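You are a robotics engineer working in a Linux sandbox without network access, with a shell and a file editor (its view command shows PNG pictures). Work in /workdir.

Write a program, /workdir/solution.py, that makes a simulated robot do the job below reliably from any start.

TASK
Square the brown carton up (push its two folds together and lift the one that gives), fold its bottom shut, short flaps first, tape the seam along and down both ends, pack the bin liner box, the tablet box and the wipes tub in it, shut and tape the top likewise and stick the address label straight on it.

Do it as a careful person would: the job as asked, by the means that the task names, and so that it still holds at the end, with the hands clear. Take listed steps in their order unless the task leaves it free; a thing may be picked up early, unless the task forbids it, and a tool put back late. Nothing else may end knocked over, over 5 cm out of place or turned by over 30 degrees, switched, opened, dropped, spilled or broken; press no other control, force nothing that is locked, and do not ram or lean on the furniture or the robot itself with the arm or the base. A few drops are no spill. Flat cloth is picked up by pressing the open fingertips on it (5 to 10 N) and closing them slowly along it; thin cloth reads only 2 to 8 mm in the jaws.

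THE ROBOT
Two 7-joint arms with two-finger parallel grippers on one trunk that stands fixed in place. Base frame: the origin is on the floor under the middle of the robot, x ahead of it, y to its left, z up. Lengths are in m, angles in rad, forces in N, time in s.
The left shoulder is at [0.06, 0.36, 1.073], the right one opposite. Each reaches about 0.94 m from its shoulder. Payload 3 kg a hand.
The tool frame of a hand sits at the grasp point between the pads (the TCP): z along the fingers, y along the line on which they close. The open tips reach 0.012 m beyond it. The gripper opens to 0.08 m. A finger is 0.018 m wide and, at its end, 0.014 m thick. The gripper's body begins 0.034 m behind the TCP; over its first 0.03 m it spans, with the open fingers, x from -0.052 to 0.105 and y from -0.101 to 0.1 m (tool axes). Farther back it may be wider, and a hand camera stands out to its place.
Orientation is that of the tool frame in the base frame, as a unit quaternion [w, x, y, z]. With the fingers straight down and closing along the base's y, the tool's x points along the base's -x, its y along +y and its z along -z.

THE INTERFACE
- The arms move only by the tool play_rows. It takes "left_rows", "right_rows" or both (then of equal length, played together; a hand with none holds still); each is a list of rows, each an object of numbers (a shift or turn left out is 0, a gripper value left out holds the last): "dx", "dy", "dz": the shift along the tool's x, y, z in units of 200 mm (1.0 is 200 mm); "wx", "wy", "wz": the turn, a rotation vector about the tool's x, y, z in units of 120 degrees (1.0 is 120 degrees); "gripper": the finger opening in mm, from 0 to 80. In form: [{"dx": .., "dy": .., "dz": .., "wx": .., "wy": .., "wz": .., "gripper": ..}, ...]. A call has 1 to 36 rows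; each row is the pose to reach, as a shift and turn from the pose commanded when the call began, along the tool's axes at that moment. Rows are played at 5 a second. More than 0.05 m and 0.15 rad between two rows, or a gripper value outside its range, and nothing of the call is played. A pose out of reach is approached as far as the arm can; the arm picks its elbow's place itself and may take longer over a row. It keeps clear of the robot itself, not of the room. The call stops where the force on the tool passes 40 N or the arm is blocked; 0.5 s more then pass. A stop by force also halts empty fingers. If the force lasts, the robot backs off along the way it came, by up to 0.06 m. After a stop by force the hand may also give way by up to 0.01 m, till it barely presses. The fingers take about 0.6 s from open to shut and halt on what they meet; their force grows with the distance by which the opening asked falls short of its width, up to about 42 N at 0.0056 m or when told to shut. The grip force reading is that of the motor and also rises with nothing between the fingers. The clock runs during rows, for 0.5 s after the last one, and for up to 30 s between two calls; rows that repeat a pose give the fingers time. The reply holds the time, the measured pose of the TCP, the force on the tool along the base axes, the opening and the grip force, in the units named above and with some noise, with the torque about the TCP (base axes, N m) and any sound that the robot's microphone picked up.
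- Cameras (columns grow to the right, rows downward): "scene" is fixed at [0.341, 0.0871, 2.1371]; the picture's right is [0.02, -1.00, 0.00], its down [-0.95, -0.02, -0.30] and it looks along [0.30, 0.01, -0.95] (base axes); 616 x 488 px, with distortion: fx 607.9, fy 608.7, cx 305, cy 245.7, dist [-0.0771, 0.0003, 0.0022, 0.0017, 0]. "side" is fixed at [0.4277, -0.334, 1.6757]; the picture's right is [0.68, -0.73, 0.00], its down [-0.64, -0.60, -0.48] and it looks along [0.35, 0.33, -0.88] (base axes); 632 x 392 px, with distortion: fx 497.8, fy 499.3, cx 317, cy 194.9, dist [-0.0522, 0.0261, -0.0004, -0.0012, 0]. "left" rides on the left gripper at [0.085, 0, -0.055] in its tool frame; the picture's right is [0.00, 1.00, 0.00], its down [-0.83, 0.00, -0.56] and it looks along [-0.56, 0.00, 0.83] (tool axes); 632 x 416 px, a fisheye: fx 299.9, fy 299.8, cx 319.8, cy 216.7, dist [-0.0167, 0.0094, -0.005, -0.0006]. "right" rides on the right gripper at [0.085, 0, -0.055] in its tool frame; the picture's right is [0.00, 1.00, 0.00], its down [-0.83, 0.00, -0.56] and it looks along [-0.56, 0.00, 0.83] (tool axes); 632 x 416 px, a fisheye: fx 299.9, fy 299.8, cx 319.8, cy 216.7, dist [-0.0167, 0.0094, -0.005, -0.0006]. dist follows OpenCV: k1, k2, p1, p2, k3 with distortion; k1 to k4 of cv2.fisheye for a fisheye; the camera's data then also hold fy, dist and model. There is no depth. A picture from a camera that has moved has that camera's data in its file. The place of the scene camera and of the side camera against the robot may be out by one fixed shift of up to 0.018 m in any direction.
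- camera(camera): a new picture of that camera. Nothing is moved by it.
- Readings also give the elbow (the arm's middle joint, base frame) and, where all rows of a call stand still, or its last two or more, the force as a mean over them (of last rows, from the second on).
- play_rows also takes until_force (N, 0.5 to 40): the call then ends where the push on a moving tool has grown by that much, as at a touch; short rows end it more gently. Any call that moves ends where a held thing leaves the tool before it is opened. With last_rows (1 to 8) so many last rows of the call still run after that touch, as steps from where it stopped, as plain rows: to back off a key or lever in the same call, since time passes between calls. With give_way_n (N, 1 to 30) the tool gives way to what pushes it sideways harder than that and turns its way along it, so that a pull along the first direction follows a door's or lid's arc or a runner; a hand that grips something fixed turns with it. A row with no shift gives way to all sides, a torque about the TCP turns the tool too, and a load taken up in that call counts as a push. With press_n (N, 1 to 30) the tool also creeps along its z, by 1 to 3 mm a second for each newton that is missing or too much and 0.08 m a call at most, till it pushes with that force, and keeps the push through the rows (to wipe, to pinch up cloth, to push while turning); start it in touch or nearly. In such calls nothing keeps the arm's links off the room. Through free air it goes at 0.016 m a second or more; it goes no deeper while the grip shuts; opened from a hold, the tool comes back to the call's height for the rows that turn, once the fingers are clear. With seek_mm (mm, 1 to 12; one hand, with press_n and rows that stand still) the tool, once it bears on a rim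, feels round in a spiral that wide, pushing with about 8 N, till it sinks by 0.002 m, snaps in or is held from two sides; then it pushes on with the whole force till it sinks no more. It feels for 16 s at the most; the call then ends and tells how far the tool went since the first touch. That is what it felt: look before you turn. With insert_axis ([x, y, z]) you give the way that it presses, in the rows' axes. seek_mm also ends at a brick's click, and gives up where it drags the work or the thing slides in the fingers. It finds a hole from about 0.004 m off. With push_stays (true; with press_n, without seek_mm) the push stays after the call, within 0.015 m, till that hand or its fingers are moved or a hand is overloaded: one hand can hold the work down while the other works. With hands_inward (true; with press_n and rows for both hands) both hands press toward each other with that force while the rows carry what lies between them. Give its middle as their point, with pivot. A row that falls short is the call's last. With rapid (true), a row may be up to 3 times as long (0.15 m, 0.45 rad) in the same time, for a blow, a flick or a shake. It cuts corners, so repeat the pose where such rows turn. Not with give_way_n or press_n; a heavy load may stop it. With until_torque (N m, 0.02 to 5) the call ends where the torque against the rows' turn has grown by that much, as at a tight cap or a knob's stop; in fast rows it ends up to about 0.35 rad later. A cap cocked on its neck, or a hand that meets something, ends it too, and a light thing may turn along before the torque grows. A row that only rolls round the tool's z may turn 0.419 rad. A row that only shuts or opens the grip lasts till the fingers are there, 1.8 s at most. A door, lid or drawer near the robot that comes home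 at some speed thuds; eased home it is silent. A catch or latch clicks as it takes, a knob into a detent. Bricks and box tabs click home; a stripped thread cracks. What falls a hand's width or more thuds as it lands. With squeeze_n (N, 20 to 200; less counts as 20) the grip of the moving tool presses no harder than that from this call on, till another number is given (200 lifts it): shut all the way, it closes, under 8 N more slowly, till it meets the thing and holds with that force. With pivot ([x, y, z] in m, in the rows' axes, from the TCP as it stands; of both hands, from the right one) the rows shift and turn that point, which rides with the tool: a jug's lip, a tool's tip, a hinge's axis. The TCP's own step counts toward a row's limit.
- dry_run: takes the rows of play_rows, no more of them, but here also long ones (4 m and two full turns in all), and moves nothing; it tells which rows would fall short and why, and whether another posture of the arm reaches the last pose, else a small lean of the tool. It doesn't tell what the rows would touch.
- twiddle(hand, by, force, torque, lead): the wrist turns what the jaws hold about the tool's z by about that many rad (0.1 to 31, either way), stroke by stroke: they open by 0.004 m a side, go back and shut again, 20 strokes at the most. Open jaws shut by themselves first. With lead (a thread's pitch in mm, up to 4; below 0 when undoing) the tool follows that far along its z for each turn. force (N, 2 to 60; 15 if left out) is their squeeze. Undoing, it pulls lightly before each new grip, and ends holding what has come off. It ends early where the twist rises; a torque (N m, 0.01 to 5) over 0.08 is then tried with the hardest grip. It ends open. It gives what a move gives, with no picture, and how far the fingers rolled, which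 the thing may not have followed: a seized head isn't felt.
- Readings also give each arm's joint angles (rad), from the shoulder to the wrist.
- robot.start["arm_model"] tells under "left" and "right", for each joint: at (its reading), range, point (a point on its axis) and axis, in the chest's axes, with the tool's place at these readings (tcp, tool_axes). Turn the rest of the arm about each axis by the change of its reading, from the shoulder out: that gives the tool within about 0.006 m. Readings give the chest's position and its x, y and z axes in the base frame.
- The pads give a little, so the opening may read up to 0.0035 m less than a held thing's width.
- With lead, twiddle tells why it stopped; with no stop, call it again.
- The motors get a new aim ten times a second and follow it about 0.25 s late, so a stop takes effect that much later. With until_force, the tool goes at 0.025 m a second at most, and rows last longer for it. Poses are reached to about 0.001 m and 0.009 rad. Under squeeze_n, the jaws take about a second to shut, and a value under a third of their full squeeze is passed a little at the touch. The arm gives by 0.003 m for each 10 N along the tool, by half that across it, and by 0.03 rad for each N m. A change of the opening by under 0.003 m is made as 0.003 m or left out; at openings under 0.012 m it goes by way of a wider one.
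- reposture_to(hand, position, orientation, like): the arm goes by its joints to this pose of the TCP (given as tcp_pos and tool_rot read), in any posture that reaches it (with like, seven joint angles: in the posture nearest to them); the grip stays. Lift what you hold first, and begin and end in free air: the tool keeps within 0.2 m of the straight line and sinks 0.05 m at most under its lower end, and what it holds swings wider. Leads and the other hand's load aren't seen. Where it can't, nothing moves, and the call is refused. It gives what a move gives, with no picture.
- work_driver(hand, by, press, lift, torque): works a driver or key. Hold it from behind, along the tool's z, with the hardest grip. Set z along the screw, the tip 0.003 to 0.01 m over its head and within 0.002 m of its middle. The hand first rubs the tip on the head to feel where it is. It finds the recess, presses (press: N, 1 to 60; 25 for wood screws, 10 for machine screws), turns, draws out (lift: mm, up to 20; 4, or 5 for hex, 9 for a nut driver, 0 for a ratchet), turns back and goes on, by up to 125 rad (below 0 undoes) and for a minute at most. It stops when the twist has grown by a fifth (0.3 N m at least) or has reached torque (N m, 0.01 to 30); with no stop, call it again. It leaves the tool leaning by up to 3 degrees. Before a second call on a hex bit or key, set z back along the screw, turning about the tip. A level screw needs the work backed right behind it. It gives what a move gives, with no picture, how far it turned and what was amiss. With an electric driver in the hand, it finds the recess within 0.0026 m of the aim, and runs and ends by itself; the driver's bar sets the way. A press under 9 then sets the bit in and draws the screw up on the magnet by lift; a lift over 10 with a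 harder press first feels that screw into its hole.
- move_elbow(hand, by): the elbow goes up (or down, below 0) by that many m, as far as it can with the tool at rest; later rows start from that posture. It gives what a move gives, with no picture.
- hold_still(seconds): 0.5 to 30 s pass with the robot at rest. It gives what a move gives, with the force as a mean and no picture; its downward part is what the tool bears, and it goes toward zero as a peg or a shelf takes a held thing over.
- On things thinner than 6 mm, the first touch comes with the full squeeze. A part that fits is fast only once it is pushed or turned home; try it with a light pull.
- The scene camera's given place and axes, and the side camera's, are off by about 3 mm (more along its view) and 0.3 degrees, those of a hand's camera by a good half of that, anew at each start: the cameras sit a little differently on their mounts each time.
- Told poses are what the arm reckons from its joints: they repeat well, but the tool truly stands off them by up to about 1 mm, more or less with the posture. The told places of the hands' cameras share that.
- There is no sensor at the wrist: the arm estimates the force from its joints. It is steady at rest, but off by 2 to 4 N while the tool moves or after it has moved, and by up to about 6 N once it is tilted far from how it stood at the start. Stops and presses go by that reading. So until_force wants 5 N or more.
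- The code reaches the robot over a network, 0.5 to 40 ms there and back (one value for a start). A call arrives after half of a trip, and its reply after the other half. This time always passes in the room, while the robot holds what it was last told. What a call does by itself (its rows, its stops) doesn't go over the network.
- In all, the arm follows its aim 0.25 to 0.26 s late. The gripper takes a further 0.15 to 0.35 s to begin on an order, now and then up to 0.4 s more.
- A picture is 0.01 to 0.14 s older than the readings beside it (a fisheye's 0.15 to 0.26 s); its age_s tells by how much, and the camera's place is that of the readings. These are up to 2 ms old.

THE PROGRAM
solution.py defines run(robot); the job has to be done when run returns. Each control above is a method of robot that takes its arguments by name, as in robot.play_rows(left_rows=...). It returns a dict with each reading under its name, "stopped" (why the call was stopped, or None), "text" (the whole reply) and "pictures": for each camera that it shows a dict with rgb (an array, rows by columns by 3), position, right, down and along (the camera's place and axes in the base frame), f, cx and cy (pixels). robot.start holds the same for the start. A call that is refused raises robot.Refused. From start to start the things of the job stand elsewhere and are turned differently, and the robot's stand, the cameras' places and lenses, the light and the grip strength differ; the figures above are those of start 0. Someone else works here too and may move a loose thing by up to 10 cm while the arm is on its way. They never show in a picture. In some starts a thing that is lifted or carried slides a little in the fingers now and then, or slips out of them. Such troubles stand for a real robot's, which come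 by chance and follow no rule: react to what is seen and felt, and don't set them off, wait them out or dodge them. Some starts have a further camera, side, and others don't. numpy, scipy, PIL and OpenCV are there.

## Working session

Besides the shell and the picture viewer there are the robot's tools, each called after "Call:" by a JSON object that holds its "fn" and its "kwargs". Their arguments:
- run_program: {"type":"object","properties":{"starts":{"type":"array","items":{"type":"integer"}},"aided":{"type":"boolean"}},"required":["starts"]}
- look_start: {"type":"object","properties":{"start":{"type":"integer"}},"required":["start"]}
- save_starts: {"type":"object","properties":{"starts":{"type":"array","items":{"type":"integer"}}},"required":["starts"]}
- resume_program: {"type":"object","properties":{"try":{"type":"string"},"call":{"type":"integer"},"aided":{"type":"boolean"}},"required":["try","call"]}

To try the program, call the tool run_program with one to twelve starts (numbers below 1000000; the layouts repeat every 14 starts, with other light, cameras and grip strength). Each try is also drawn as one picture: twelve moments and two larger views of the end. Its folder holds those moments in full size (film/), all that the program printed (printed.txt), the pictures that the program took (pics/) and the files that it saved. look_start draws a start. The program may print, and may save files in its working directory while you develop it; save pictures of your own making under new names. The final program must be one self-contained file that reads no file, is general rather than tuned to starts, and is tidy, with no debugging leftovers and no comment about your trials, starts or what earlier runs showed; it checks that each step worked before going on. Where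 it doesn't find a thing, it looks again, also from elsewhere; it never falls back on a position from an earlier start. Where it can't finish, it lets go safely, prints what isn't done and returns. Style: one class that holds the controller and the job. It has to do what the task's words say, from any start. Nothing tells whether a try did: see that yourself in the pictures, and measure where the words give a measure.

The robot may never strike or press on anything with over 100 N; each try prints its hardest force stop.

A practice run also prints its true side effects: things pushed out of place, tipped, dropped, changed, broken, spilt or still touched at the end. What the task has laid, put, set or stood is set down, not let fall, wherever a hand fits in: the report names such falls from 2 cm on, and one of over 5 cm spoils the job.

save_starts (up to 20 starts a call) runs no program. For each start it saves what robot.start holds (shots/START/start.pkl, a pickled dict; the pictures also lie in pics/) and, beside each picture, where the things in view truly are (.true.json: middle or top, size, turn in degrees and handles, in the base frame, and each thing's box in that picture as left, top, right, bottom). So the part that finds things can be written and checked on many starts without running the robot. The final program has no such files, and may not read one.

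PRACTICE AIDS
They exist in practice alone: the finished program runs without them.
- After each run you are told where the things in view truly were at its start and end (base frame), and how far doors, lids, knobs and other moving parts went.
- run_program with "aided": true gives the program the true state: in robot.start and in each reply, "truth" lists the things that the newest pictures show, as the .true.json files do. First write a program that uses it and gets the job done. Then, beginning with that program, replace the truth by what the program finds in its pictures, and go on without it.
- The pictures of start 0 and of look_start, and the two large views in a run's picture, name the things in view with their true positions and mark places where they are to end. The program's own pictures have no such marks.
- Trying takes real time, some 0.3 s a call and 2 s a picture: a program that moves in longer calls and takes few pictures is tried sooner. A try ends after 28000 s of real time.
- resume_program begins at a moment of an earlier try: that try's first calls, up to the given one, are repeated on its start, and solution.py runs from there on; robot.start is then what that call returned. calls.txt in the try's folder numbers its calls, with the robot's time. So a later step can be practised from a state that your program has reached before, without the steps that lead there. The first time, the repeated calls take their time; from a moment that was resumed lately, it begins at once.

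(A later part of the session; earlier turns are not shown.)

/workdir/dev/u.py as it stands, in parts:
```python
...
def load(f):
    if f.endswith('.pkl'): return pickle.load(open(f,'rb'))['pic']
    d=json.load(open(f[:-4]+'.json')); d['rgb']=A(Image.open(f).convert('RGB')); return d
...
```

View /workdir/dev/v.png

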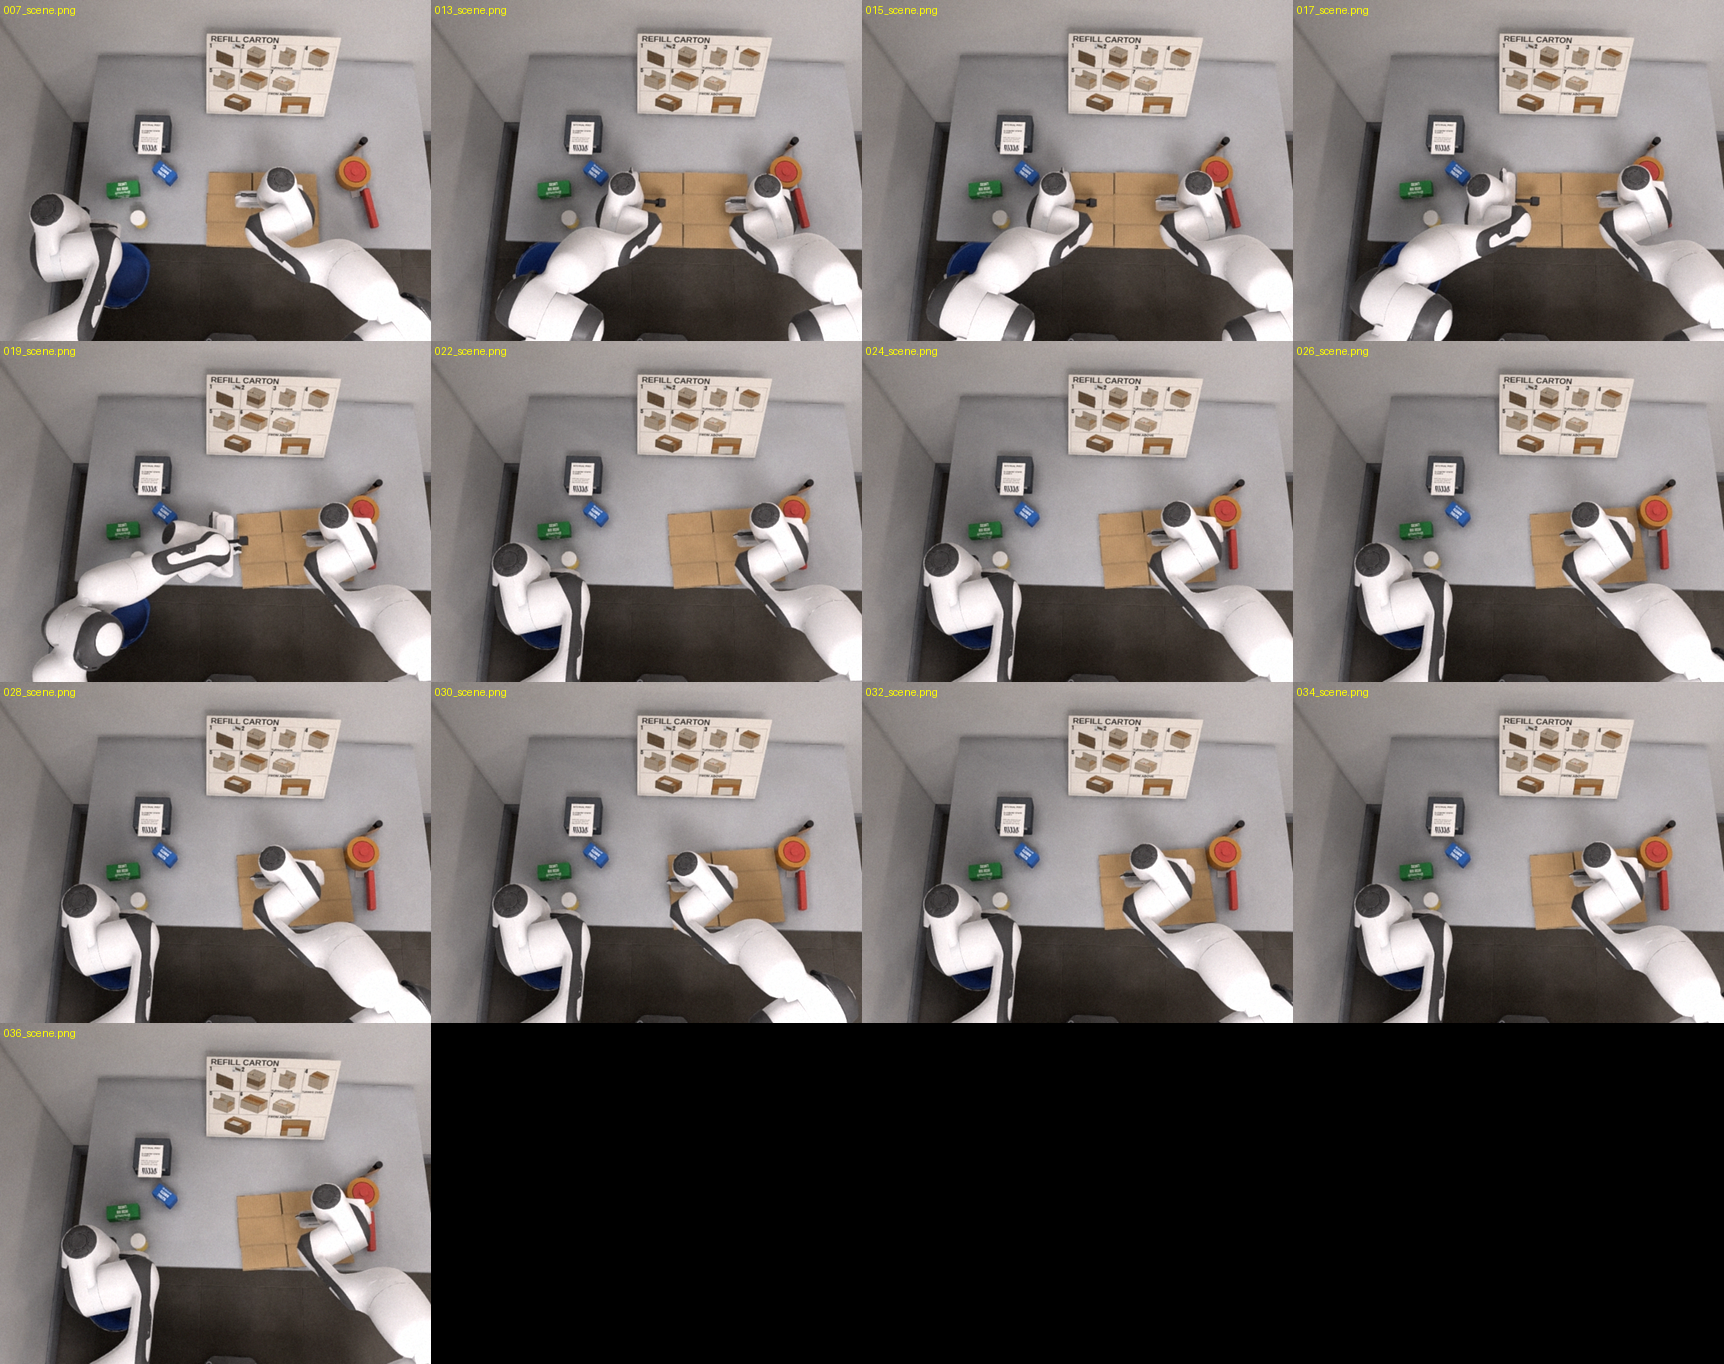

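```bash
cd /workdir; ls; ls dev runs; cat dev/lib.py
```

```text
dev
pics
runs
shots
solution.py
start0
dev:
a.py
e1.py
kin.py
last.sh
lib.py
m.py
m0.png
m1.png
m2.png
mk.sh
mont.py
t.py
u.py
v.png

runs:
002_start0
003_start0
004_start4
005_start0
006_start0
007_start0
008_start0
009_start0
010_start0
011_start0
012_start0
013_start0
import numpy as np, cv2, pickle, time
from scipy.spatial.transform import Rotation as Rot, Slerp
np.set_printoptions(precision=4, suppress=True, linewidth=200)
A=np.array
def unit(v):
    v=np.asarray(v,float); return v/np.linalg.norm(v)
def rx(d): return Rot.from_euler('x',d,degrees=True).as_matrix()
def ry(d): return Rot.from_euler('y',d,degrees=True).as_matrix()
def rz(d): return Rot.from_euler('z',d,degrees=True).as_matrix()
DOWN=np.diag([-1.,1,-1])
def frame(z,x=None,y=None):
    z=unit(z)
    if x is not None:
        x=unit(A(x,float)-z*np.dot(x,z)); y=np.cross(z,x)
    else:
        y=unit(A(y,float)-z*np.dot(y,z)); x=np.cross(y,z)
    return np.column_stack([x,y,z])
def qmat(q): return Rot.from_quat([q[1],q[2],q[3],q[0]]).as_matrix()
def mquat(R):
    q=Rot.from_matrix(R).as_quat(); return [float(q[3]),float(q[0]),float(q[1]),float(q[2])]
def rvec(R): return Rot.from_matrix(R).as_rotvec()
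CAMP=A([0.085,0,-0.055]); CAMA=unit([-0.5637,0,0.826])
L,R_='left','right'
class Bot:
    def __init__(s,robot):
        s.robot=robot; s.last=robot.start; s.cmd={}; s.grip={}; s.n=0; s.log=[]
        for h in (L,R_):
            s.cmd[h]=s.pose(h); s.grip[h]=None
    def pose(s,h):
        return A(s.last[h+'_tcp_pos'],float), qmat(s.last[h+'_tool_rot'])
    def force(s,h): return A(s.last[h+'_force'])
    def width(s,h): return s.last[h+'_gripper_width']
    def show(s,tag='',hs=(L,R_),q=False):
        o=f"{tag} t={s.last['time']:.0f}"
        for h in hs:
            p,R=s.pose(h); f=lambda v,n=1:'['+' '.join(f'{x:.{n}f}' for x in v)+']'
            o+=f" |{h[0]} {f(p*1000,0)} e{f((p-s.cmd[h][0])*1000)} F{f(s.force(h))} w{s.width(h)*1000:.1f}"
            if q: o+=f" T{f(s.last[h+'_ft_torque'],2)} q{f(s.last[h+'_joint angles'],2)}"
        print(o)
        for l in s.last['text'].split('\n'):
            if not l.startswith(('left_','right_','time','chest','truth','left joints','right joints','stops so far','taken')): print('   >>',l[:110])
    def take(s,r):
        s.last={**s.last,**r}; return r
    def path(s,paths,grips=None,**kw):
        """paths: hand -> list of (p,R) rows (absolute)"""
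        n=max(len(v) for v in paths.values()); grips=grips or {}
        for a in range(0,n,36):
            args={}
            for h,ps in paths.items():
                p0,R0=s.cmd[h]; rows=[]
                for i in range(a,min(n,a+36)):
                    p,R=ps[min(i,len(ps)-1)]
                    d=R0.T@(p-p0)/0.2; w=rvec(R0.T@R)/np.radians(120)
                    row=dict(dx=d[0],dy=d[1],dz=d[2],wx=w[0],wy=w[1],wz=w[2])
                    g=grips.get(h)
                    if g is not None: row['gripper']=g[min(i,len(g)-1)] if isinstance(g,(list,np.ndarray)) else g
                    rows.append({k:float(v) for k,v in row.items()})
                args[h+'_rows']=rows
            r=s.take(s.robot.play_rows(**args,**kw))
            for h,ps in paths.items():
                s.cmd[h]=ps[min(a+35,n-1,len(ps)-1)]
                if r['stopped'] or 'press_n' in kw or 'give_way_n' in kw or 'short by' in r['text']: s.cmd[h]=s.pose(h)
            if r['stopped']: break
        return r
    def interp(s,a,b,n):
        w=rvec(a[1].T@b[1])
        return [(a[0]+(b[0]-a[0])*t,a[1]@Rot.from_rotvec(w*t).as_matrix()) for t in np.arange(1,n+1)/n]
    def steps(s,a,b,v,w): return max(1,int(np.ceil(max(np.linalg.norm(b[0]-a[0])/v,np.linalg.norm(rvec(a[1].T@b[1]))/w))))
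    def move(s,goals,v=0.035,w=0.13,grips=None,**kw):
        """goals: hand -> (p,R) or list of them"""
        paths={}
        for h,g in goals.items():
            if isinstance(g,tuple): g=[g]
            cur=s.cmd[h]; ps=[]
            for p,R in g:
                b=(cur[0] if p is None else A(p,float),cur[1] if R is None else R)
                ps+=s.interp(cur,b,s.steps(cur,b,v,w)); cur=b
            paths[h]=ps
        return s.path(paths,grips,**kw)
    def go(s,h,p=None,R=None,g=None,**kw): return s.move({h:(p,R)},grips={h:g} if g is not None else None,**kw)
    def by(s,h,d,**kw): return s.go(h,s.cmd[h][0]+A(d),**kw)
    def jaw(s,h,g,n=1,**kw): return s.path({h:[s.cmd[h]]*n},{h:g},**kw)
    def pic(s,c,tag=None):
        r=s.take(s.robot.camera(camera=c)); pc=r['pictures'][c]
        s.n+=1; name=f"p{s.n:02d}_{c}" + (f'_{tag}' if tag else '')
        pickle.dump(dict(pic=pc,truth=r.get('truth'),reply={k:v for k,v in s.last.items() if k not in('pictures','truth')}),open(name+'.pkl','wb'))
        return pc
    def campose(s,eye,at,up=(0,0,1)):
        """tool pose with the hand camera at eye looking at `at`; up: the picture's down direction (fingers side)"""
        al=unit(A(at,float)-A(eye,float))
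        Rc=frame(al,y=up); Rt=frame(CAMA,x=(0,1,0))
        R=Rc@Rt.T
        return A(eye,float)-R@CAMP,R
    def truth(s):
        t=s.last.get('truth')
        if isinstance(t,dict): t=t.get('things',t)
        return {x['name']:x for x in (t or [])}
def project(pc,P):
    P=np.asarray(P,float); d=P-A(pc['position']); x=d@A(pc['right']); y=d@A(pc['down']); z=d@A(pc['along']); k=pc['dist']
    if pc['model']=='fisheye':
        r=np.hypot(x,y)+1e-12; t=np.arctan2(r,z); t2=t*t
        sc=t*(1+t2*(k[0]+t2*(k[1]+t2*(k[2]+t2*k[3]))))/r; u=x*sc; v=y*sc; bad=t>1.3
    else:
        zz=np.maximum(z,1e-6); a=x/zz; c=y/zz; r2=a*a+c*c; g=1+r2*(k[0]+r2*(k[1]+r2*k[4]))
        u=a*g+2*k[2]*a*c+k[3]*(r2+2*a*a); v=c*g+k[2]*(r2+2*c*c)+2*k[3]*a*c; bad=(z<=0)|(r2>1.5)
    uv=np.stack([pc['cx']+pc['f']*u,pc['cy']+pc['fy']*v],-1); uv[bad]=-1e4
    return uv
def rays(pc,uv):
    uv=np.asarray(uv,float).reshape(-1,2); K=A([[pc['f'],0,pc['cx']],[0,pc['fy'],pc['cy']],[0,0,1.]]); k=A(pc['dist'],float)
    if pc['model']=='fisheye':
        m=(uv-[pc['cx'],pc['cy']])/[pc['f'],pc['fy']]; r=np.hypot(*m.T)+1e-12; t=r.copy()
        for _ in range(8):
            t2=t*t; t=r/(1+t2*(k[0]+t2*(k[1]+t2*(k[2]+t2*k[3]))))
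        c=np.column_stack([m*(np.sin(t)/r)[:,None],np.cos(t)])
    else:
        m=cv2.undistortPoints(uv.reshape(-1,1,2),K,k).reshape(-1,2); c=np.column_stack([m,np.ones(len(m))]); c/=np.linalg.norm(c,axis=1)[:,None]
    return c@A([pc['right'],pc['down'],pc['along']])
def onplane(pc,uv,o,n=(0,0,1)):
    if np.isscalar(o): o=[0,0,o]
    d=rays(pc,uv); c=A(pc['position']); return c+d*(((A(o)-c)@A(n,float))/(d@A(n,float)))[:,None]
def rectify(pc,o,ex,ey,w,h,res):
    """picture of the plane o+ex*col*res+ey*row*res"""
    u,v=np.meshgrid(np.arange(w)*res,np.arange(h)*res)
    uv=project(pc,A(o)+u[...,None]*A(ex)+v[...,None]*A(ey)).astype(np.float32)
    return cv2.remap(pc['rgb'],uv[...,0],uv[...,1],cv2.INTER_CUBIC)
def state(b,tag='',cams=('scene',)):
    T={}
    for c in cams:
        b.pic(c,tag); T.update(b.truth())
    o=tag+': '
    c=T.get('brown carton')
    if c: o+=f"front {c['centre']} yaw {c['yaw']} tilt {c['tilt']} "
    c=T.get('brown carton inside')
    if c: o+=f"in {c['top']} {c['yaw']} "
    for k in ('left wall','right wall','back wall','left bottom','right bottom','front bottom','back bottom','left top','right top','front top','back top'):
        for n,t in T.items():
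            if k in n: o+=f"{k.split()[0][0]}{k.split()[1][0].upper()}={t.get('now')} "
    print(o); return T
TZ=0.75
def drag(b,h,a,R0,c,R1,f=5):
    b.go(h,[a[0],a[1],0.85],R0,g=80); b.go(h,[a[0],a[1],TZ+0.03],v=0.02)
    b.by(h,[0,0,-0.02],until_force=6,v=0.003); b.show('touch',[h])
    z=b.cmd[h][0][2]
    b.go(h,[c[0],c[1],z],R1,v=0.015,w=0.08,press_n=f); b.show('drag',[h]); b.by(h,[0,0,0.08])
GU=0.035
ROLLER=A([-(0.229-GU),-0.034,0])   # in tool frame
def gunpose(roller,s,lean):
    """roller centre, travel direction s (horizontal), lean in degrees (handle toward travel)"""
    s=unit(s); up=A([0,0,1.]); t=np.radians(lean)
    x=up*np.cos(t)+s*np.sin(t); y=-(s*np.cos(t)-up*np.sin(t)); R=np.column_stack([x,y,np.cross(x,y)])
    return A(roller)-R@ROLLER,R
def getgun(b,hp,yaw):
    R=rz(yaw)@DOWN; hp=A(hp)+rz(yaw)@[GU,0,0]
    b.go(R_,hp+[0,0,0.12],R,g=60); b.go(R_,hp+[0,0,0.001],v=0.02); b.jaw(R_,0); b.show('gripgun',[R_]); b.by(R_,[0,0,0.2],v=0.025)
UP=A([0,0,1.])
def square(b,o,e,back,lift,top=155):
    """o: backstop fold (xy), e: direction to the giving fold"""
    o=A([o[0],o[1],TZ]); e=A([e[0],e[1],0.]); fw=np.cross(UP,e); fw*=np.sign(fw[0])
    def poses(a,gap=0.,sq=0.):
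        t=np.radians(a); sh=np.interp(a,[25,50,72],[0,0.08,0.12])
        tau=np.radians(np.interp(a,[2,28,72],[4,4,48]))
        Rb=frame(e*np.sin(tau)-UP*np.cos(tau),x=e)
        hE=0.002+0.018*np.sin(tau)+np.interp(a,[50,72],[0,0.002])
        d=min(0,(hE-0.0035)/np.tan(t)-0.0035/np.sin(t)) if a<30 else (hE-0.0035)/np.tan(t)-0.0035/np.sin(t)
        d=np.interp(a,[2,30,72],[0,0,0.001])
        pb=o+e*(sh+d-gap)+UP*hE-Rb@[0.009,0,0.012]
        til=np.radians(np.interp(a,[2,25,65],[8,8,20]))
        Rl=frame(e*np.sin(til)-UP*np.cos(til),x=-fw)
        sg=-np.sign(Rl[:,1]@e)
        fold=o+e*(sh+0.22+0.15*np.cos(t)+0.0035*np.sin(t)*(a<90)+gap-sq)+UP*(0.0035+0.15*np.sin(t))
        zc=np.interp(a,[2,25,65],[0.005,0.005,0.004])
        pl=fold-Rl@[0,sg*0.014,zc]
        return (pb,Rb),(pl,Rl)
    def play(ps,**kw): return b.path({back:[p[0] for p in ps],lift:[p[1] for p in ps]},**kw)
    pb,pl=poses(2,0.008)
    b.move({back:(pb[0]+UP*0.12,pb[1]),lift:(pl[0]+UP*0.12,pl[1])},grips={L:0,R_:0})
    b.move({back:pb,lift:pl},v=0.015); b.show('down')
    pb,pl=poses(2,-0.006)
    b.move({back:pb,lift:pl},v=0.002,until_force=7); b.show('touch')
    db=b.cmd[back][0]-poses(2)[0][0]; dl=b.cmd[lift][0]-poses(2)[1][0]; print(db,dl)
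    def at(a):
        pb,pl=poses(a,0,0.003*(a<60)); return (pb[0]+db,pb[1]),(pl[0]+dl,pl[1])
    a0=2
    for a1 in (10,20,45,72):
        play([at(a) for a in np.linspace(a0,a1,int((a1-a0)/3)+3)]); b.show(f'a{a1}'); state(b,f'a{a1}'); a0=a1
    return at
```

```bash
cd /workdir; cat dev/mk.sh dev/last.sh dev/mont.py dev/u.py dev/kin.py; cat dev/e1.py
```

```text
#!/bin/bash
cd /workdir; cat dev/lib.py "$@" > solution.py
#!/bin/bash
# montage of the newest run's pictures: cols scale [sed range]
d=$(ls -d /workdir/runs/*/ | tail -1); cd $d/pics; python3 /workdir/dev/mont.py ${1:-3} ${2:-1} $(ls *.png | grep -v ^000 | sed -n "${3:-1,16p}")
import sys,glob,os
from PIL import Image, ImageDraw
# usage: mont.py cols scale files...
cols=int(sys.argv[1]); sc=float(sys.argv[2]); fs=sys.argv[3:]
ims=[Image.open(f).convert('RGB') for f in fs]
w=int(max(i.width for i in ims)*sc); h=int(max(i.height for i in ims)*sc)
rows=(len(ims)+cols-1)//cols
W=Image.new('RGB',(w*cols,h*rows))
for k,(im,f) in enumerate(zip(ims,fs)):
    im=im.resize((int(im.width*sc),int(im.height*sc)),Image.LANCZOS); ImageDraw.Draw(im).text((4,4),os.path.basename(f),fill=(255,255,0))
    W.paste(im,((k%cols)*w,(k//cols)*h))
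W.save('/workdir/dev/v.png')
import sys,json,glob,os; sys.path.insert(0,'/workdir/dev')
from lib import *
from PIL import Image
def load(f):
    if f.endswith('.pkl'): return pickle.load(open(f,'rb'))['pic']
    d=json.load(open(f[:-4]+'.json')); d['rgb']=A(Image.open(f).convert('RGB')); return d
def save(im,f='/workdir/dev/v.png'): Image.fromarray(np.clip(im,0,255).astype(np.uint8)).save(f)
def grid(im,x0,y0,res,step=0.01,sy=1,lab=2):
    im=im.copy(); ov=im.copy(); h,w=im.shape[:2]
    for k in range(int(np.ceil(x0/step)),int((x0+w*res)/step)+1):
        c=int(round((k*step-x0)/res)); cv2.line(ov,(c,0),(c,h),(0,255,255),1)
        if k%lab==0: cv2.putText(im,f'{k*step*1000:.0f}',(c+2,12),0,0.4,(255,255,0),1); cv2.putText(ov,f'{k*step*1000:.0f}',(c+2,12),0,0.4,(255,255,0),1)
    ys=sorted([y0,y0+sy*h*res])
    for k in range(int(np.ceil(ys[0]/step)),int(ys[1]/step)+1):
        r=int(round((k*step-y0)/res*sy)); cv2.line(ov,(0,r),(w,r),(0,255,255),1)
        if k%lab==0: cv2.putText(im,f'{k*step*1000:.0f}',(2,r-2),0,0.4,(255,255,0),1); cv2.putText(ov,f'{k*step*1000:.0f}',(2,r-2),0,0.4,(255,255,0),1)
    return cv2.addWeighted(im,0.75,ov,0.25,0)
import numpy as np, pickle
from scipy.spatial.transform import Rotation as Rot
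from scipy.optimize import least_squares
import sys; sys.path.insert(0,'/workdir/dev')
from lib import *
ST=pickle.load(open('/workdir/shots/0/start.pkl','rb'))
def rod(a,t):
    K=np.array([[0,-a[2],a[1]],[a[2],0,-a[0]],[-a[1],a[0],0]]); return np.eye(3)+np.sin(t)*K+(1-np.cos(t))*K@K
class Arm:
    def __init__(s,h,st=ST):
        m=st['arm_model'][h]; s.at=A(m['at']); s.rng=A(m['range']); s.pt=A(m['point'])+A(st['chest position']); s.ax=A([unit(a) for a in m['axis']])
        s.tcp=A(m['tcp'])+A(st['chest position']); s.R=A(m['tool_axes']).T
    def fk(s,q,full=False):
        R=np.eye(3); t=np.zeros(3); P=[];X=[]
        for i in range(7):
            p=R@s.pt[i]+t; a=R@s.ax[i]; P.append(p); X.append(a)
            Q=rod(a,q[i]-s.at[i]); R=Q@R; t=Q@(t-p)+p
        if full: return R@s.tcp+t,R@s.R,A(P),A(X)
        return R@s.tcp+t,R@s.R
    def ik(s,p,R,q0,it=60,margin=0.05):
        q=A(q0,float).copy(); lo=s.rng[:,0]+margin; hi=s.rng[:,1]-margin
        for _ in range(it):
            tp,tR,P,X=s.fk(q,True)
            e=np.r_[p-tp,0.3*rvec(R@tR.T)]
            if np.linalg.norm(e)<2e-4: break
            J=np.vstack([np.cross(X,tp-P).T,0.3*X.T])
            for k in range(3):
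                dq=J.T@np.linalg.solve(J@J.T+1e-4*np.eye(6),e)
                bad=((q<=lo)&(dq<0))|((q>=hi)&(dq>0))
                if not bad.any(): break
                J[:,bad]=0
            q=np.clip(q+dq*min(1,0.25/np.abs(dq).max()),lo,hi)
        return q,np.linalg.norm(e)
    def all(s,p,R,n=30,seed=0):
        rg=np.random.default_rng(seed); out=[]
        for i in range(n):
            q0=s.at.copy()+rg.normal(0,0.8,7) if i else s.at
            q,e=s.ik(p,R,np.clip(q0,s.rng[:,0]+.1,s.rng[:,1]-.1))
            if e<1e-3: out.append(q)
        return out
ARM={h:Arm(h) for h in (L,R_)}
def reach(h,p,R,n=8):
    a=ARM[h]; sols=a.all(A(p,float),R,n)
    if not sols: return None
    return max(sols,key=lambda q:np.minimum(q-a.rng[:,0],a.rng[:,1]-q).min()-0.1*np.abs(q-a.at).sum())
if __name__=='__main__':
    print(ARM[R_].fk([0.483, 0.272, 0.089, 1.988, -0.372, 0.614, 0.84]))
    for x in (0.5,0.6,0.7,0.8,0.85,0.9):
        for z in (0.76,0.85,0.95):
            print(x,z,[ reach(R_,[x,y,z],DOWN,3) is not None for y in (-0.4,-0.2,0,0.2,0.3)])
def run(robot):
    b=Bot(robot)
    drag(b,R_,[0.74,-0.05],DOWN,[0.65,-0.07],DOWN)
    T=state(b,'dragged')
    c=A(T['brown carton']['centre'])
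    at=square(b,c+[0,0.11,0],[0,-1],L,R_)
    b.go(L,b.cmd[L][0]+[0,0.04,0.15]); b.show('Lup'); b.go(L,[0.5,0.35,1.05],DOWN); state(b,'72')
    a0=72
    for a1 in (90,110,130,155,120,100,80):
        b.path({R_:[at(a)[1] for a in np.linspace(a0,a1,int(abs(a1-a0)/3)+2)]}); b.show(f'a{a1}',[R_]); state(b,f'a{a1}'); a0=a1
```

View /workdir/start0/pics/000_scene.png

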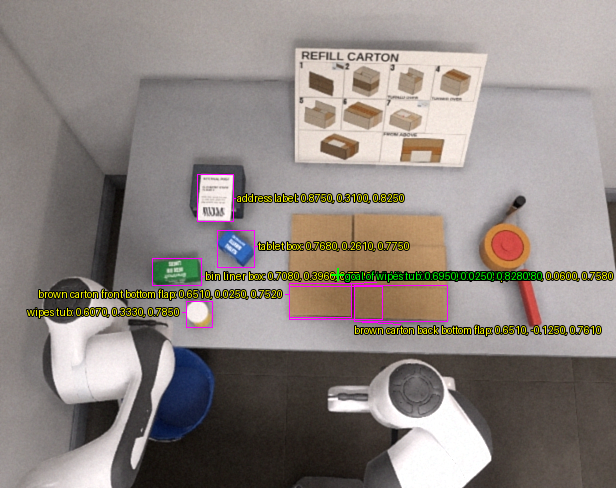

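View /workdir/start0/pics/000_side.png

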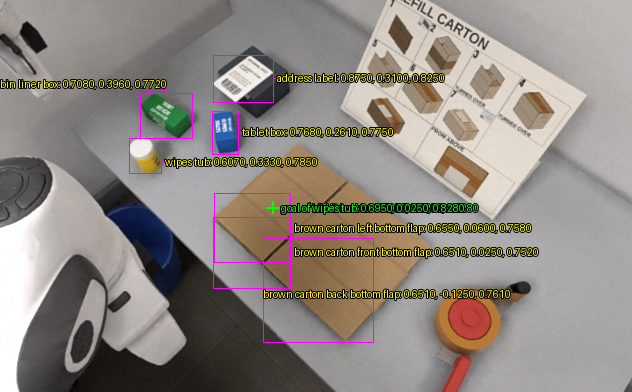

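```bash
cd /workdir; cat runs/006_start0/calls.txt | head -40; cat runs/006_start0/printed.txt | head -60; python3 - <<'E'
import json,glob
for s in range(14):
    T={}
    for f in sorted(glob.glob(f'shots/{s}/pics/*.true.json')):
        d=json.load(open(f))
        if isinstance(d,dict): d=d.get('things',d)
        for t in d: T[t['name']]=t
    if s==0:
        for n,t in T.items(): print({k:v for k,v in t.items() if k!='box'})
    o=f'{s}: '
    for n in T:
        t=T[n]
        if 'centre' in t or 'top' in t:
            p=t.get('centre',t.get('top'))
            o+=f"{n[:12]} {p[0]:.2f},{p[1]:.2f} {t.get('yaw','')} | "
    print(o)
E
```

```text
1 3.0 s play_rows
2 4.3 s play_rows
3 5.7 s play_rows
4 7.6 s play_rows
5 8.7 s play_rows
6 11.0 s play_rows
7 11.1 s camera
8 14.4 s play_rows
9 16.4 s play_rows
10 16.4 s camera
11 16.5 s camera
12 18.8 s play_rows
13 20.9 s play_rows
14 20.9 s camera
15 23.1 s play_rows
16 23.1 s camera
17 25.2 s play_rows
18 25.3 s camera
19 27.4 s play_rows
20 27.4 s camera
21 27.5 s camera
22 28.6 s play_rows
23 28.6 s camera
24 39.1 s hold_still
25 39.2 s camera
26 39.2 s camera
a15 t=20.9 l p=[0.6684 0.1039 0.7682] err=[ 0.3  1.9 -0.1] F=[-1.1  5.3  2. ] T=[ 0.12  0.16 -0.01] w=0.0000 q=[0.04 0.82 0.28 1.78 1.04 0.66 0.9 ] st=None
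a15 t=20.9 r p=[ 0.6677 -0.2819  0.8005] err=[ 0.5    -1.7198  0.6121] F=[-1.3 -5.2 -0.8] T=[ 0.03 -0.22  0.03] w=0.0000 q=[ 0.11  0.62 -0.04  1.94  0.64  0.66  1.14] st=None
   >> stops so far: 1, the hardest at 40 N
a15: front [0.668, -0.011, 0.762] yaw -90.0 tilt 5 in [0.624, -0.004, 0.838] -90.0 lW=2.0 bW=178.0 lB=0.0 fB=0.1 bB=0.0 lT=0.0 fT=0.0 bT=0.0 
a45 t=23.1 l p=[0.6686 0.1048 0.7692] err=[0.5 2.8 0.9] F=[-0.4  7.4  2.2] T=[-0.1   0.03  0.01] w=0.0000 q=[0.04 0.82 0.27 1.78 1.04 0.66 0.9 ] st=None
a45 t=23.1 r p=[ 0.6672 -0.2482  0.8593] err=[ 0.     -1.8426  1.5439] F=[-0.9 -5.1  1. ] T=[ 0.07 -0.27  0.07] w=0.0000 q=[ 0.18  0.5  -0.05  1.96  0.58  0.72  1.25] st=None
   >> stops so far: 1, the hardest at 40 N
a45: front [0.668, -0.012, 0.752] yaw -91.0 tilt 0 in [0.624, -0.011, 0.828] -91.0 lW=40.5 bW=139.5 lB=0.0 rB=-0.0 fB=0.1 bB=0.0 lT=0.0 fT=0.0 bT=0.0 
a70 t=25.2 l p=[0.6689 0.1108 0.7706] err=[0.8    4.3556 2.3   ] F=[-2.5  7.8  6.3] T=[ 0.13 -0.21  0.01] w=0.0000 q=[0.03 0.82 0.27 1.78 1.04 0.67 0.89] st=None
a70 t=25.2 r p=[ 0.6688 -0.1981  0.8964] err=[ 1.6    -5.1723  9.381 ] F=[ -1.6 -11.   15.2] T=[ 0.19 -0.12  0.23] w=0.0000 q=[ 0.24  0.45 -0.05  1.94  0.55  0.75  1.37] st=None
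   >> stops so far: 1, the hardest at 40 N
a70: front [0.669, -0.011, 0.752] yaw -90.0 tilt 0 in [0.624, -0.011, 0.828] -90.0 lW=64.3 bW=115.8 lB=0.0 rB=-0.0 fB=0.1 bB=0.0 lT=0.0 rT=-0.0 fT=0.1 bT=0.0 
a90 t=27.4 l p=[0.6698 0.1185 0.7706] err=[1.7 8.5 2.3] F=[-2.3 16.2  3.7] T=[-1.58 -0.13 -0.15] w=0.0000 q=[-0.02  0.83  0.29  1.78  1.07  0.7   0.84] st=None
a90 t=27.4 r p=[ 0.67   -0.1464  0.9116] err=[ 2.8    -8.1086 15.5349] F=[ -7.7 -18.2  25. ] T=[ 0.22 -0.04  0.07] w=0.0002 q=[ 0.31  0.46 -0.03  1.9   0.53  0.75  1.47] st=None
   >> stops so far: 1, the hardest at 40 N
a90: front [0.669, -0.011, 0.752] yaw -90.0 tilt 0 in [0.625, -0.011, 0.829] -90.0 lW=85.0 bW=95.1 lB=0.0 rB=-0.0 fB=0.1 bB=0.0 lT=0.0 rT=-0.0 fT=0.2 bT=0.0 
rel: front [0.665, 0.022, 0.752] yaw -90.0 tilt 0 in [0.621, 0.022, 0.828] -90.0 lW=27.4 bW=152.6 lB=0.0 rB=-0.0 fB=0.1 bB=0.0 lT=0.0 fT=0.2 bT=0.0 
rel10: front [0.665, 0.022, 0.752] yaw -90.0 tilt 0 in [0.621, 0.022, 0.828] -90.0 lW=27.4 bW=152.6 lB=0.0 rB=-0.0 fB=0.1 bB=0.0 lT=0.0 fT=0.2 bT=0.0 
{'name': 'brown carton', 'centre': [0.74, 0.025, 0.752], 'size': [0.22, 0.101, 0.004], 'yaw': -90.0, 'tilt': 0, 'foot_top_z': [0.75, 0.753]}
{'name': 'bin liner box', 'centre': [0.708, 0.396, 0.772], 'size': [0.105, 0.045, 0.045], 'yaw': 97.0, 'tilt': 0, 'foot_top_z': [0.75, 0.795]}
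{'name': 'brown carton inside', 'top': [0.695, 0.025, 0.828], 'size': [0.208, 0.138], 'yaw': -90.0}
{'name': 'tablet box', 'centre': [0.768, 0.261, 0.775], 'size': [0.075, 0.042, 0.05], 'yaw': -127.0, 'tilt': 0, 'foot_top_z': [0.75, 0.8]}
{'name': 'wipes tub', 'centre': [0.607, 0.333, 0.785], 'size': [0.048, 0.048, 0.071], 'yaw': 42.0, 'tilt': 0, 'foot_top_z': [0.75, 0.821]}
{'name': 'address label', 'centre': [0.875, 0.31, 0.825], 'size': [0.076, 0.114, 0.0], 'yaw': -90.0, 'tilt': 0, 'foot_top_z': [0.824, 0.826]}
{'name': 'brown carton back bottom flap', 'centre': [0.651, -0.125, 0.761], 'handles': [[0.621, -0.161, 0.761]], 'moves': 'turns', 'axis': [0.0, -1.0, 0.0], 'pivot': [0.689, -0.125, 0.761], 'now': 0.0, 'shut_open': [90.0, 0.0]}
{'name': 'brown carton front bottom flap', 'centre': [0.651, 0.025, 0.752], 'handles': [[0.621, 0.061, 0.752]], 'moves': 'turns', 'axis': [0.0, 1.0, 0.0], 'pivot': [0.689, 0.025, 0.752], 'now': 0.0, 'shut_open': [90.0, 0.0]}
{'name': 'brown carton left bottom flap', 'centre': [0.655, 0.06, 0.758], 'handles': [[0.625, 0.036, 0.759]], 'moves': 'turns', 'axis': [0.0, -1.0, 0.03], 'pivot': [0.693, 0.06, 0.758], 'now': 0.0, 'shut_open': [90.0, 0.0]}
0: brown carton 0.74,0.03 -90.0 | bin liner bo 0.71,0.40 97.0 | brown carton 0.69,0.03 -90.0 | tablet box 0.77,0.26 -127.0 | wipes tub 0.61,0.33 42.0 | address labe 0.88,0.31 -90.0 | brown carton 0.65,-0.12  | brown carton 0.65,0.03  | brown carton 0.66,0.06  | 
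1: brown carton 0.74,0.03 -90.0 | bin liner bo 0.66,0.33 119.0 | brown carton 0.69,0.03 -90.0 | tablet box 0.80,0.19 -126.0 | wipes tub 0.72,0.23 177.0 | address labe 0.88,0.31 -90.0 | brown carton 0.65,-0.12  | brown carton 0.66,-0.16  | brown carton 0.74,-0.12  | brown carton 0.74,-0.16  | brown carton 0.65,0.03  | brown carton 0.83,-0.12  | brown carton 0.82,-0.16  | brown carton 0.66,0.06  | brown carton 0.74,0.06  | brown carton 0.83,0.03  | 
2: brown carton 0.67,-0.04 -60.0 | bin liner bo 0.73,0.34 157.0 | brown carton 0.63,-0.06 -60.0 | tablet box 0.76,0.22 -75.0 | wipes tub 0.84,0.21 99.0 | address labe 0.85,0.32 -87.0 | brown carton 0.58,-0.05  | brown carton 0.59,-0.08  | brown carton 0.67,-0.21  | brown carton 0.65,-0.00  | brown carton 0.74,-0.17  | brown carton 0.69,-0.24  | brown carton 0.76,-0.20  | brown carton 0.72,0.04  | brown carton 0.74,0.01  | brown carton 0.82,-0.12  | 
3: brown carton 0.65,-0.00 74.0 | bin liner bo 0.68,0.43 -156.0 | brown carton 0.69,-0.01 74.0 | tablet box 0.82,0.35 46.0 | wipes tub 0.63,0.34 -97.0 | address labe 0.93,0.32 -101.0 | brown carton 0.64,-0.04  | brown carton 0.72,-0.06  | brown carton 0.56,-0.01  | brown carton 0.74,-0.03  | brown carton 0.57,0.02  | brown carton 0.62,0.20  | brown carton 0.61,0.17  | brown carton 0.70,0.18  | brown carton 0.69,0.14  | brown carton 0.78,0.12  | 
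4: brown carton 0.74,0.02 -110.0 | bin liner bo 0.68,0.34 75.0 | brown carton 0.70,0.04 -110.0 | tablet box 0.76,0.21 -21.0 | wipes tub 0.63,0.22 -86.0 | address labe 0.88,0.34 -78.0 | brown carton 0.60,-0.09  | brown carton 0.59,-0.12  | brown carton 0.69,-0.12  | brown carton 0.66,0.05  | brown carton 0.67,0.08  | brown carton 0.77,-0.15  | brown carton 0.75,0.05  | brown carton 0.82,-0.01  | 
5: brown carton 0.70,0.01 -93.0 | bin liner bo 0.69,0.29 153.0 | brown carton 0.66,0.01 -93.0 | tablet box 0.93,0.14 61.0 | wipes tub 0.61,0.20 -92.0 | address labe 0.86,0.33 -60.0 | brown carton 0.70,-0.14  | brown carton 0.61,-0.14  | brown carton 0.79,-0.15  | brown carton 0.62,0.01  | brown carton 0.71,0.04  | brown carton 0.62,0.04  | red tape gun 0.76,-0.42 24.0 | brown carton 0.79,0.00  | brown carton 0.79,0.04  | 
6: brown carton 0.65,0.10 -79.0 | bin liner bo 0.70,0.34 162.0 | brown carton 0.60,0.09 -79.0 | tablet box 0.81,0.16 -143.0 | wipes tub 0.59,0.27 -71.0 | address labe 0.83,0.29 -81.0 | brown carton 0.59,-0.06  | brown carton 0.60,-0.10  | brown carton 0.56,0.08  | brown carton 0.67,-0.05  | brown carton 0.56,0.12  | brown carton 0.68,-0.08  | brown carton 0.64,0.14  | brown carton 0.76,-0.03  | brown carton 0.76,-0.07  | brown carton 0.72,0.15  | 
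7: bin liner bo 0.74,0.26 -175.0 | brown carton 0.68,0.04 -96.0 | tablet box 0.89,0.25 127.0 | wipes tub 0.64,0.22 139.0 | address labe 0.78,0.39 -63.0 | brown carton 0.71,-0.12  | brown carton 0.70,-0.15  | brown carton 0.62,-0.11  | brown carton 0.62,-0.14  | brown carton 0.79,-0.13  | brown carton 0.79,-0.16  | brown carton 0.63,0.04  | brown carton 0.64,0.08  | brown carton 0.73,0.07  | red tape gun 0.81,-0.40 21.0 | brown carton 0.81,0.02  | 
8: brown carton 0.65,0.04 -91.0 | bin liner bo 0.63,0.34 -10.0 | brown carton 0.61,0.04 -91.0 | tablet box 0.71,0.45 -8.0 | wipes tub 0.62,0.26 -163.0 | address labe 0.79,0.29 -88.0 | brown carton 0.56,-0.11  | brown carton 0.56,-0.15  | brown carton 0.56,0.04  | brown carton 0.57,0.07  | brown carton 0.65,-0.12  | brown carton 0.65,0.07  | brown carton 0.74,-0.12  | brown carton 0.74,0.03  | brown carton 0.74,0.07  | 
9: brown carton 0.73,-0.02 -92.0 | bin liner bo 0.76,0.29 -50.0 | brown carton 0.69,-0.02 -92.0 | tablet box 0.76,0.16 72.0 | wipes tub 0.59,0.17 -101.0 | address labe 0.94,0.22 -111.0 | brown carton 0.64,-0.17  | brown carton 0.64,-0.20  | brown carton 0.64,-0.02  | brown carton 0.73,-0.17  | brown carton 0.65,0.02  | brown carton 0.72,-0.21  | brown carton 0.73,0.01  | brown carton 0.81,-0.17  | brown carton 0.81,-0.21  | 
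10: brown carton 0.67,-0.03 -93.0 | bin liner bo 0.74,0.33 -53.0 | brown carton 0.62,-0.02 -93.0 | tablet box 0.72,0.17 -47.0 | wipes tub 0.62,0.19 -139.0 | address labe 0.85,0.25 -91.0 | brown carton 0.57,-0.17  | brown carton 0.57,-0.21  | brown carton 0.58,-0.02  | brown carton 0.66,-0.18  | brown carton 0.58,0.01  | brown carton 0.66,-0.21  | brown carton 0.67,0.01  | brown carton 0.75,-0.18  | brown carton 0.74,-0.22  | brown carton 0.76,-0.03  | 
11: brown carton 0.68,0.02 -90.0 | bin liner bo 0.69,0.22 -25.0 | brown carton 0.64,0.02 -90.0 | tablet box 0.76,0.42 -90.0 | wipes tub 0.59,0.20 127.0 | address labe 0.88,0.31 -90.0 | brown carton 0.59,-0.13  | brown carton 0.59,0.02  | brown carton 0.60,-0.17  | brown carton 0.60,0.05  | 
12: bin liner bo 0.84,0.41 -102.0 | brown carton 0.64,0.05 -94.0 | tablet box 0.77,0.23 -97.0 | wipes tub 0.63,0.23 -112.0 | address labe 0.92,0.24 -97.0 | brown carton 0.59,-0.09  | brown carton 0.59,-0.13  | brown carton 0.68,-0.10  | brown carton 0.68,-0.14  | brown carton 0.60,0.06  | brown carton 0.76,-0.14  | brown carton 0.77,-0.11  | brown carton 0.60,0.09  | brown carton 0.69,0.08  | brown carton 0.78,0.04  | brown carton 0.78,0.08  | 
13: brown carton 0.71,-0.10 -83.0 | bin liner bo 0.74,0.15 139.0 | brown carton 0.67,-0.11 -83.0 | tablet box 0.58,0.16 70.0 | wipes tub 0.65,0.30 -14.0 | address labe 0.95,0.19 -68.0 | brown carton 0.64,-0.26  | brown carton 0.65,-0.30  | brown carton 0.73,-0.25  | brown carton 0.62,-0.12  | brown carton 0.73,-0.29  | brown carton 0.62,-0.08  | brown carton 0.71,-0.07  | brown carton 0.82,-0.24  | 
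```

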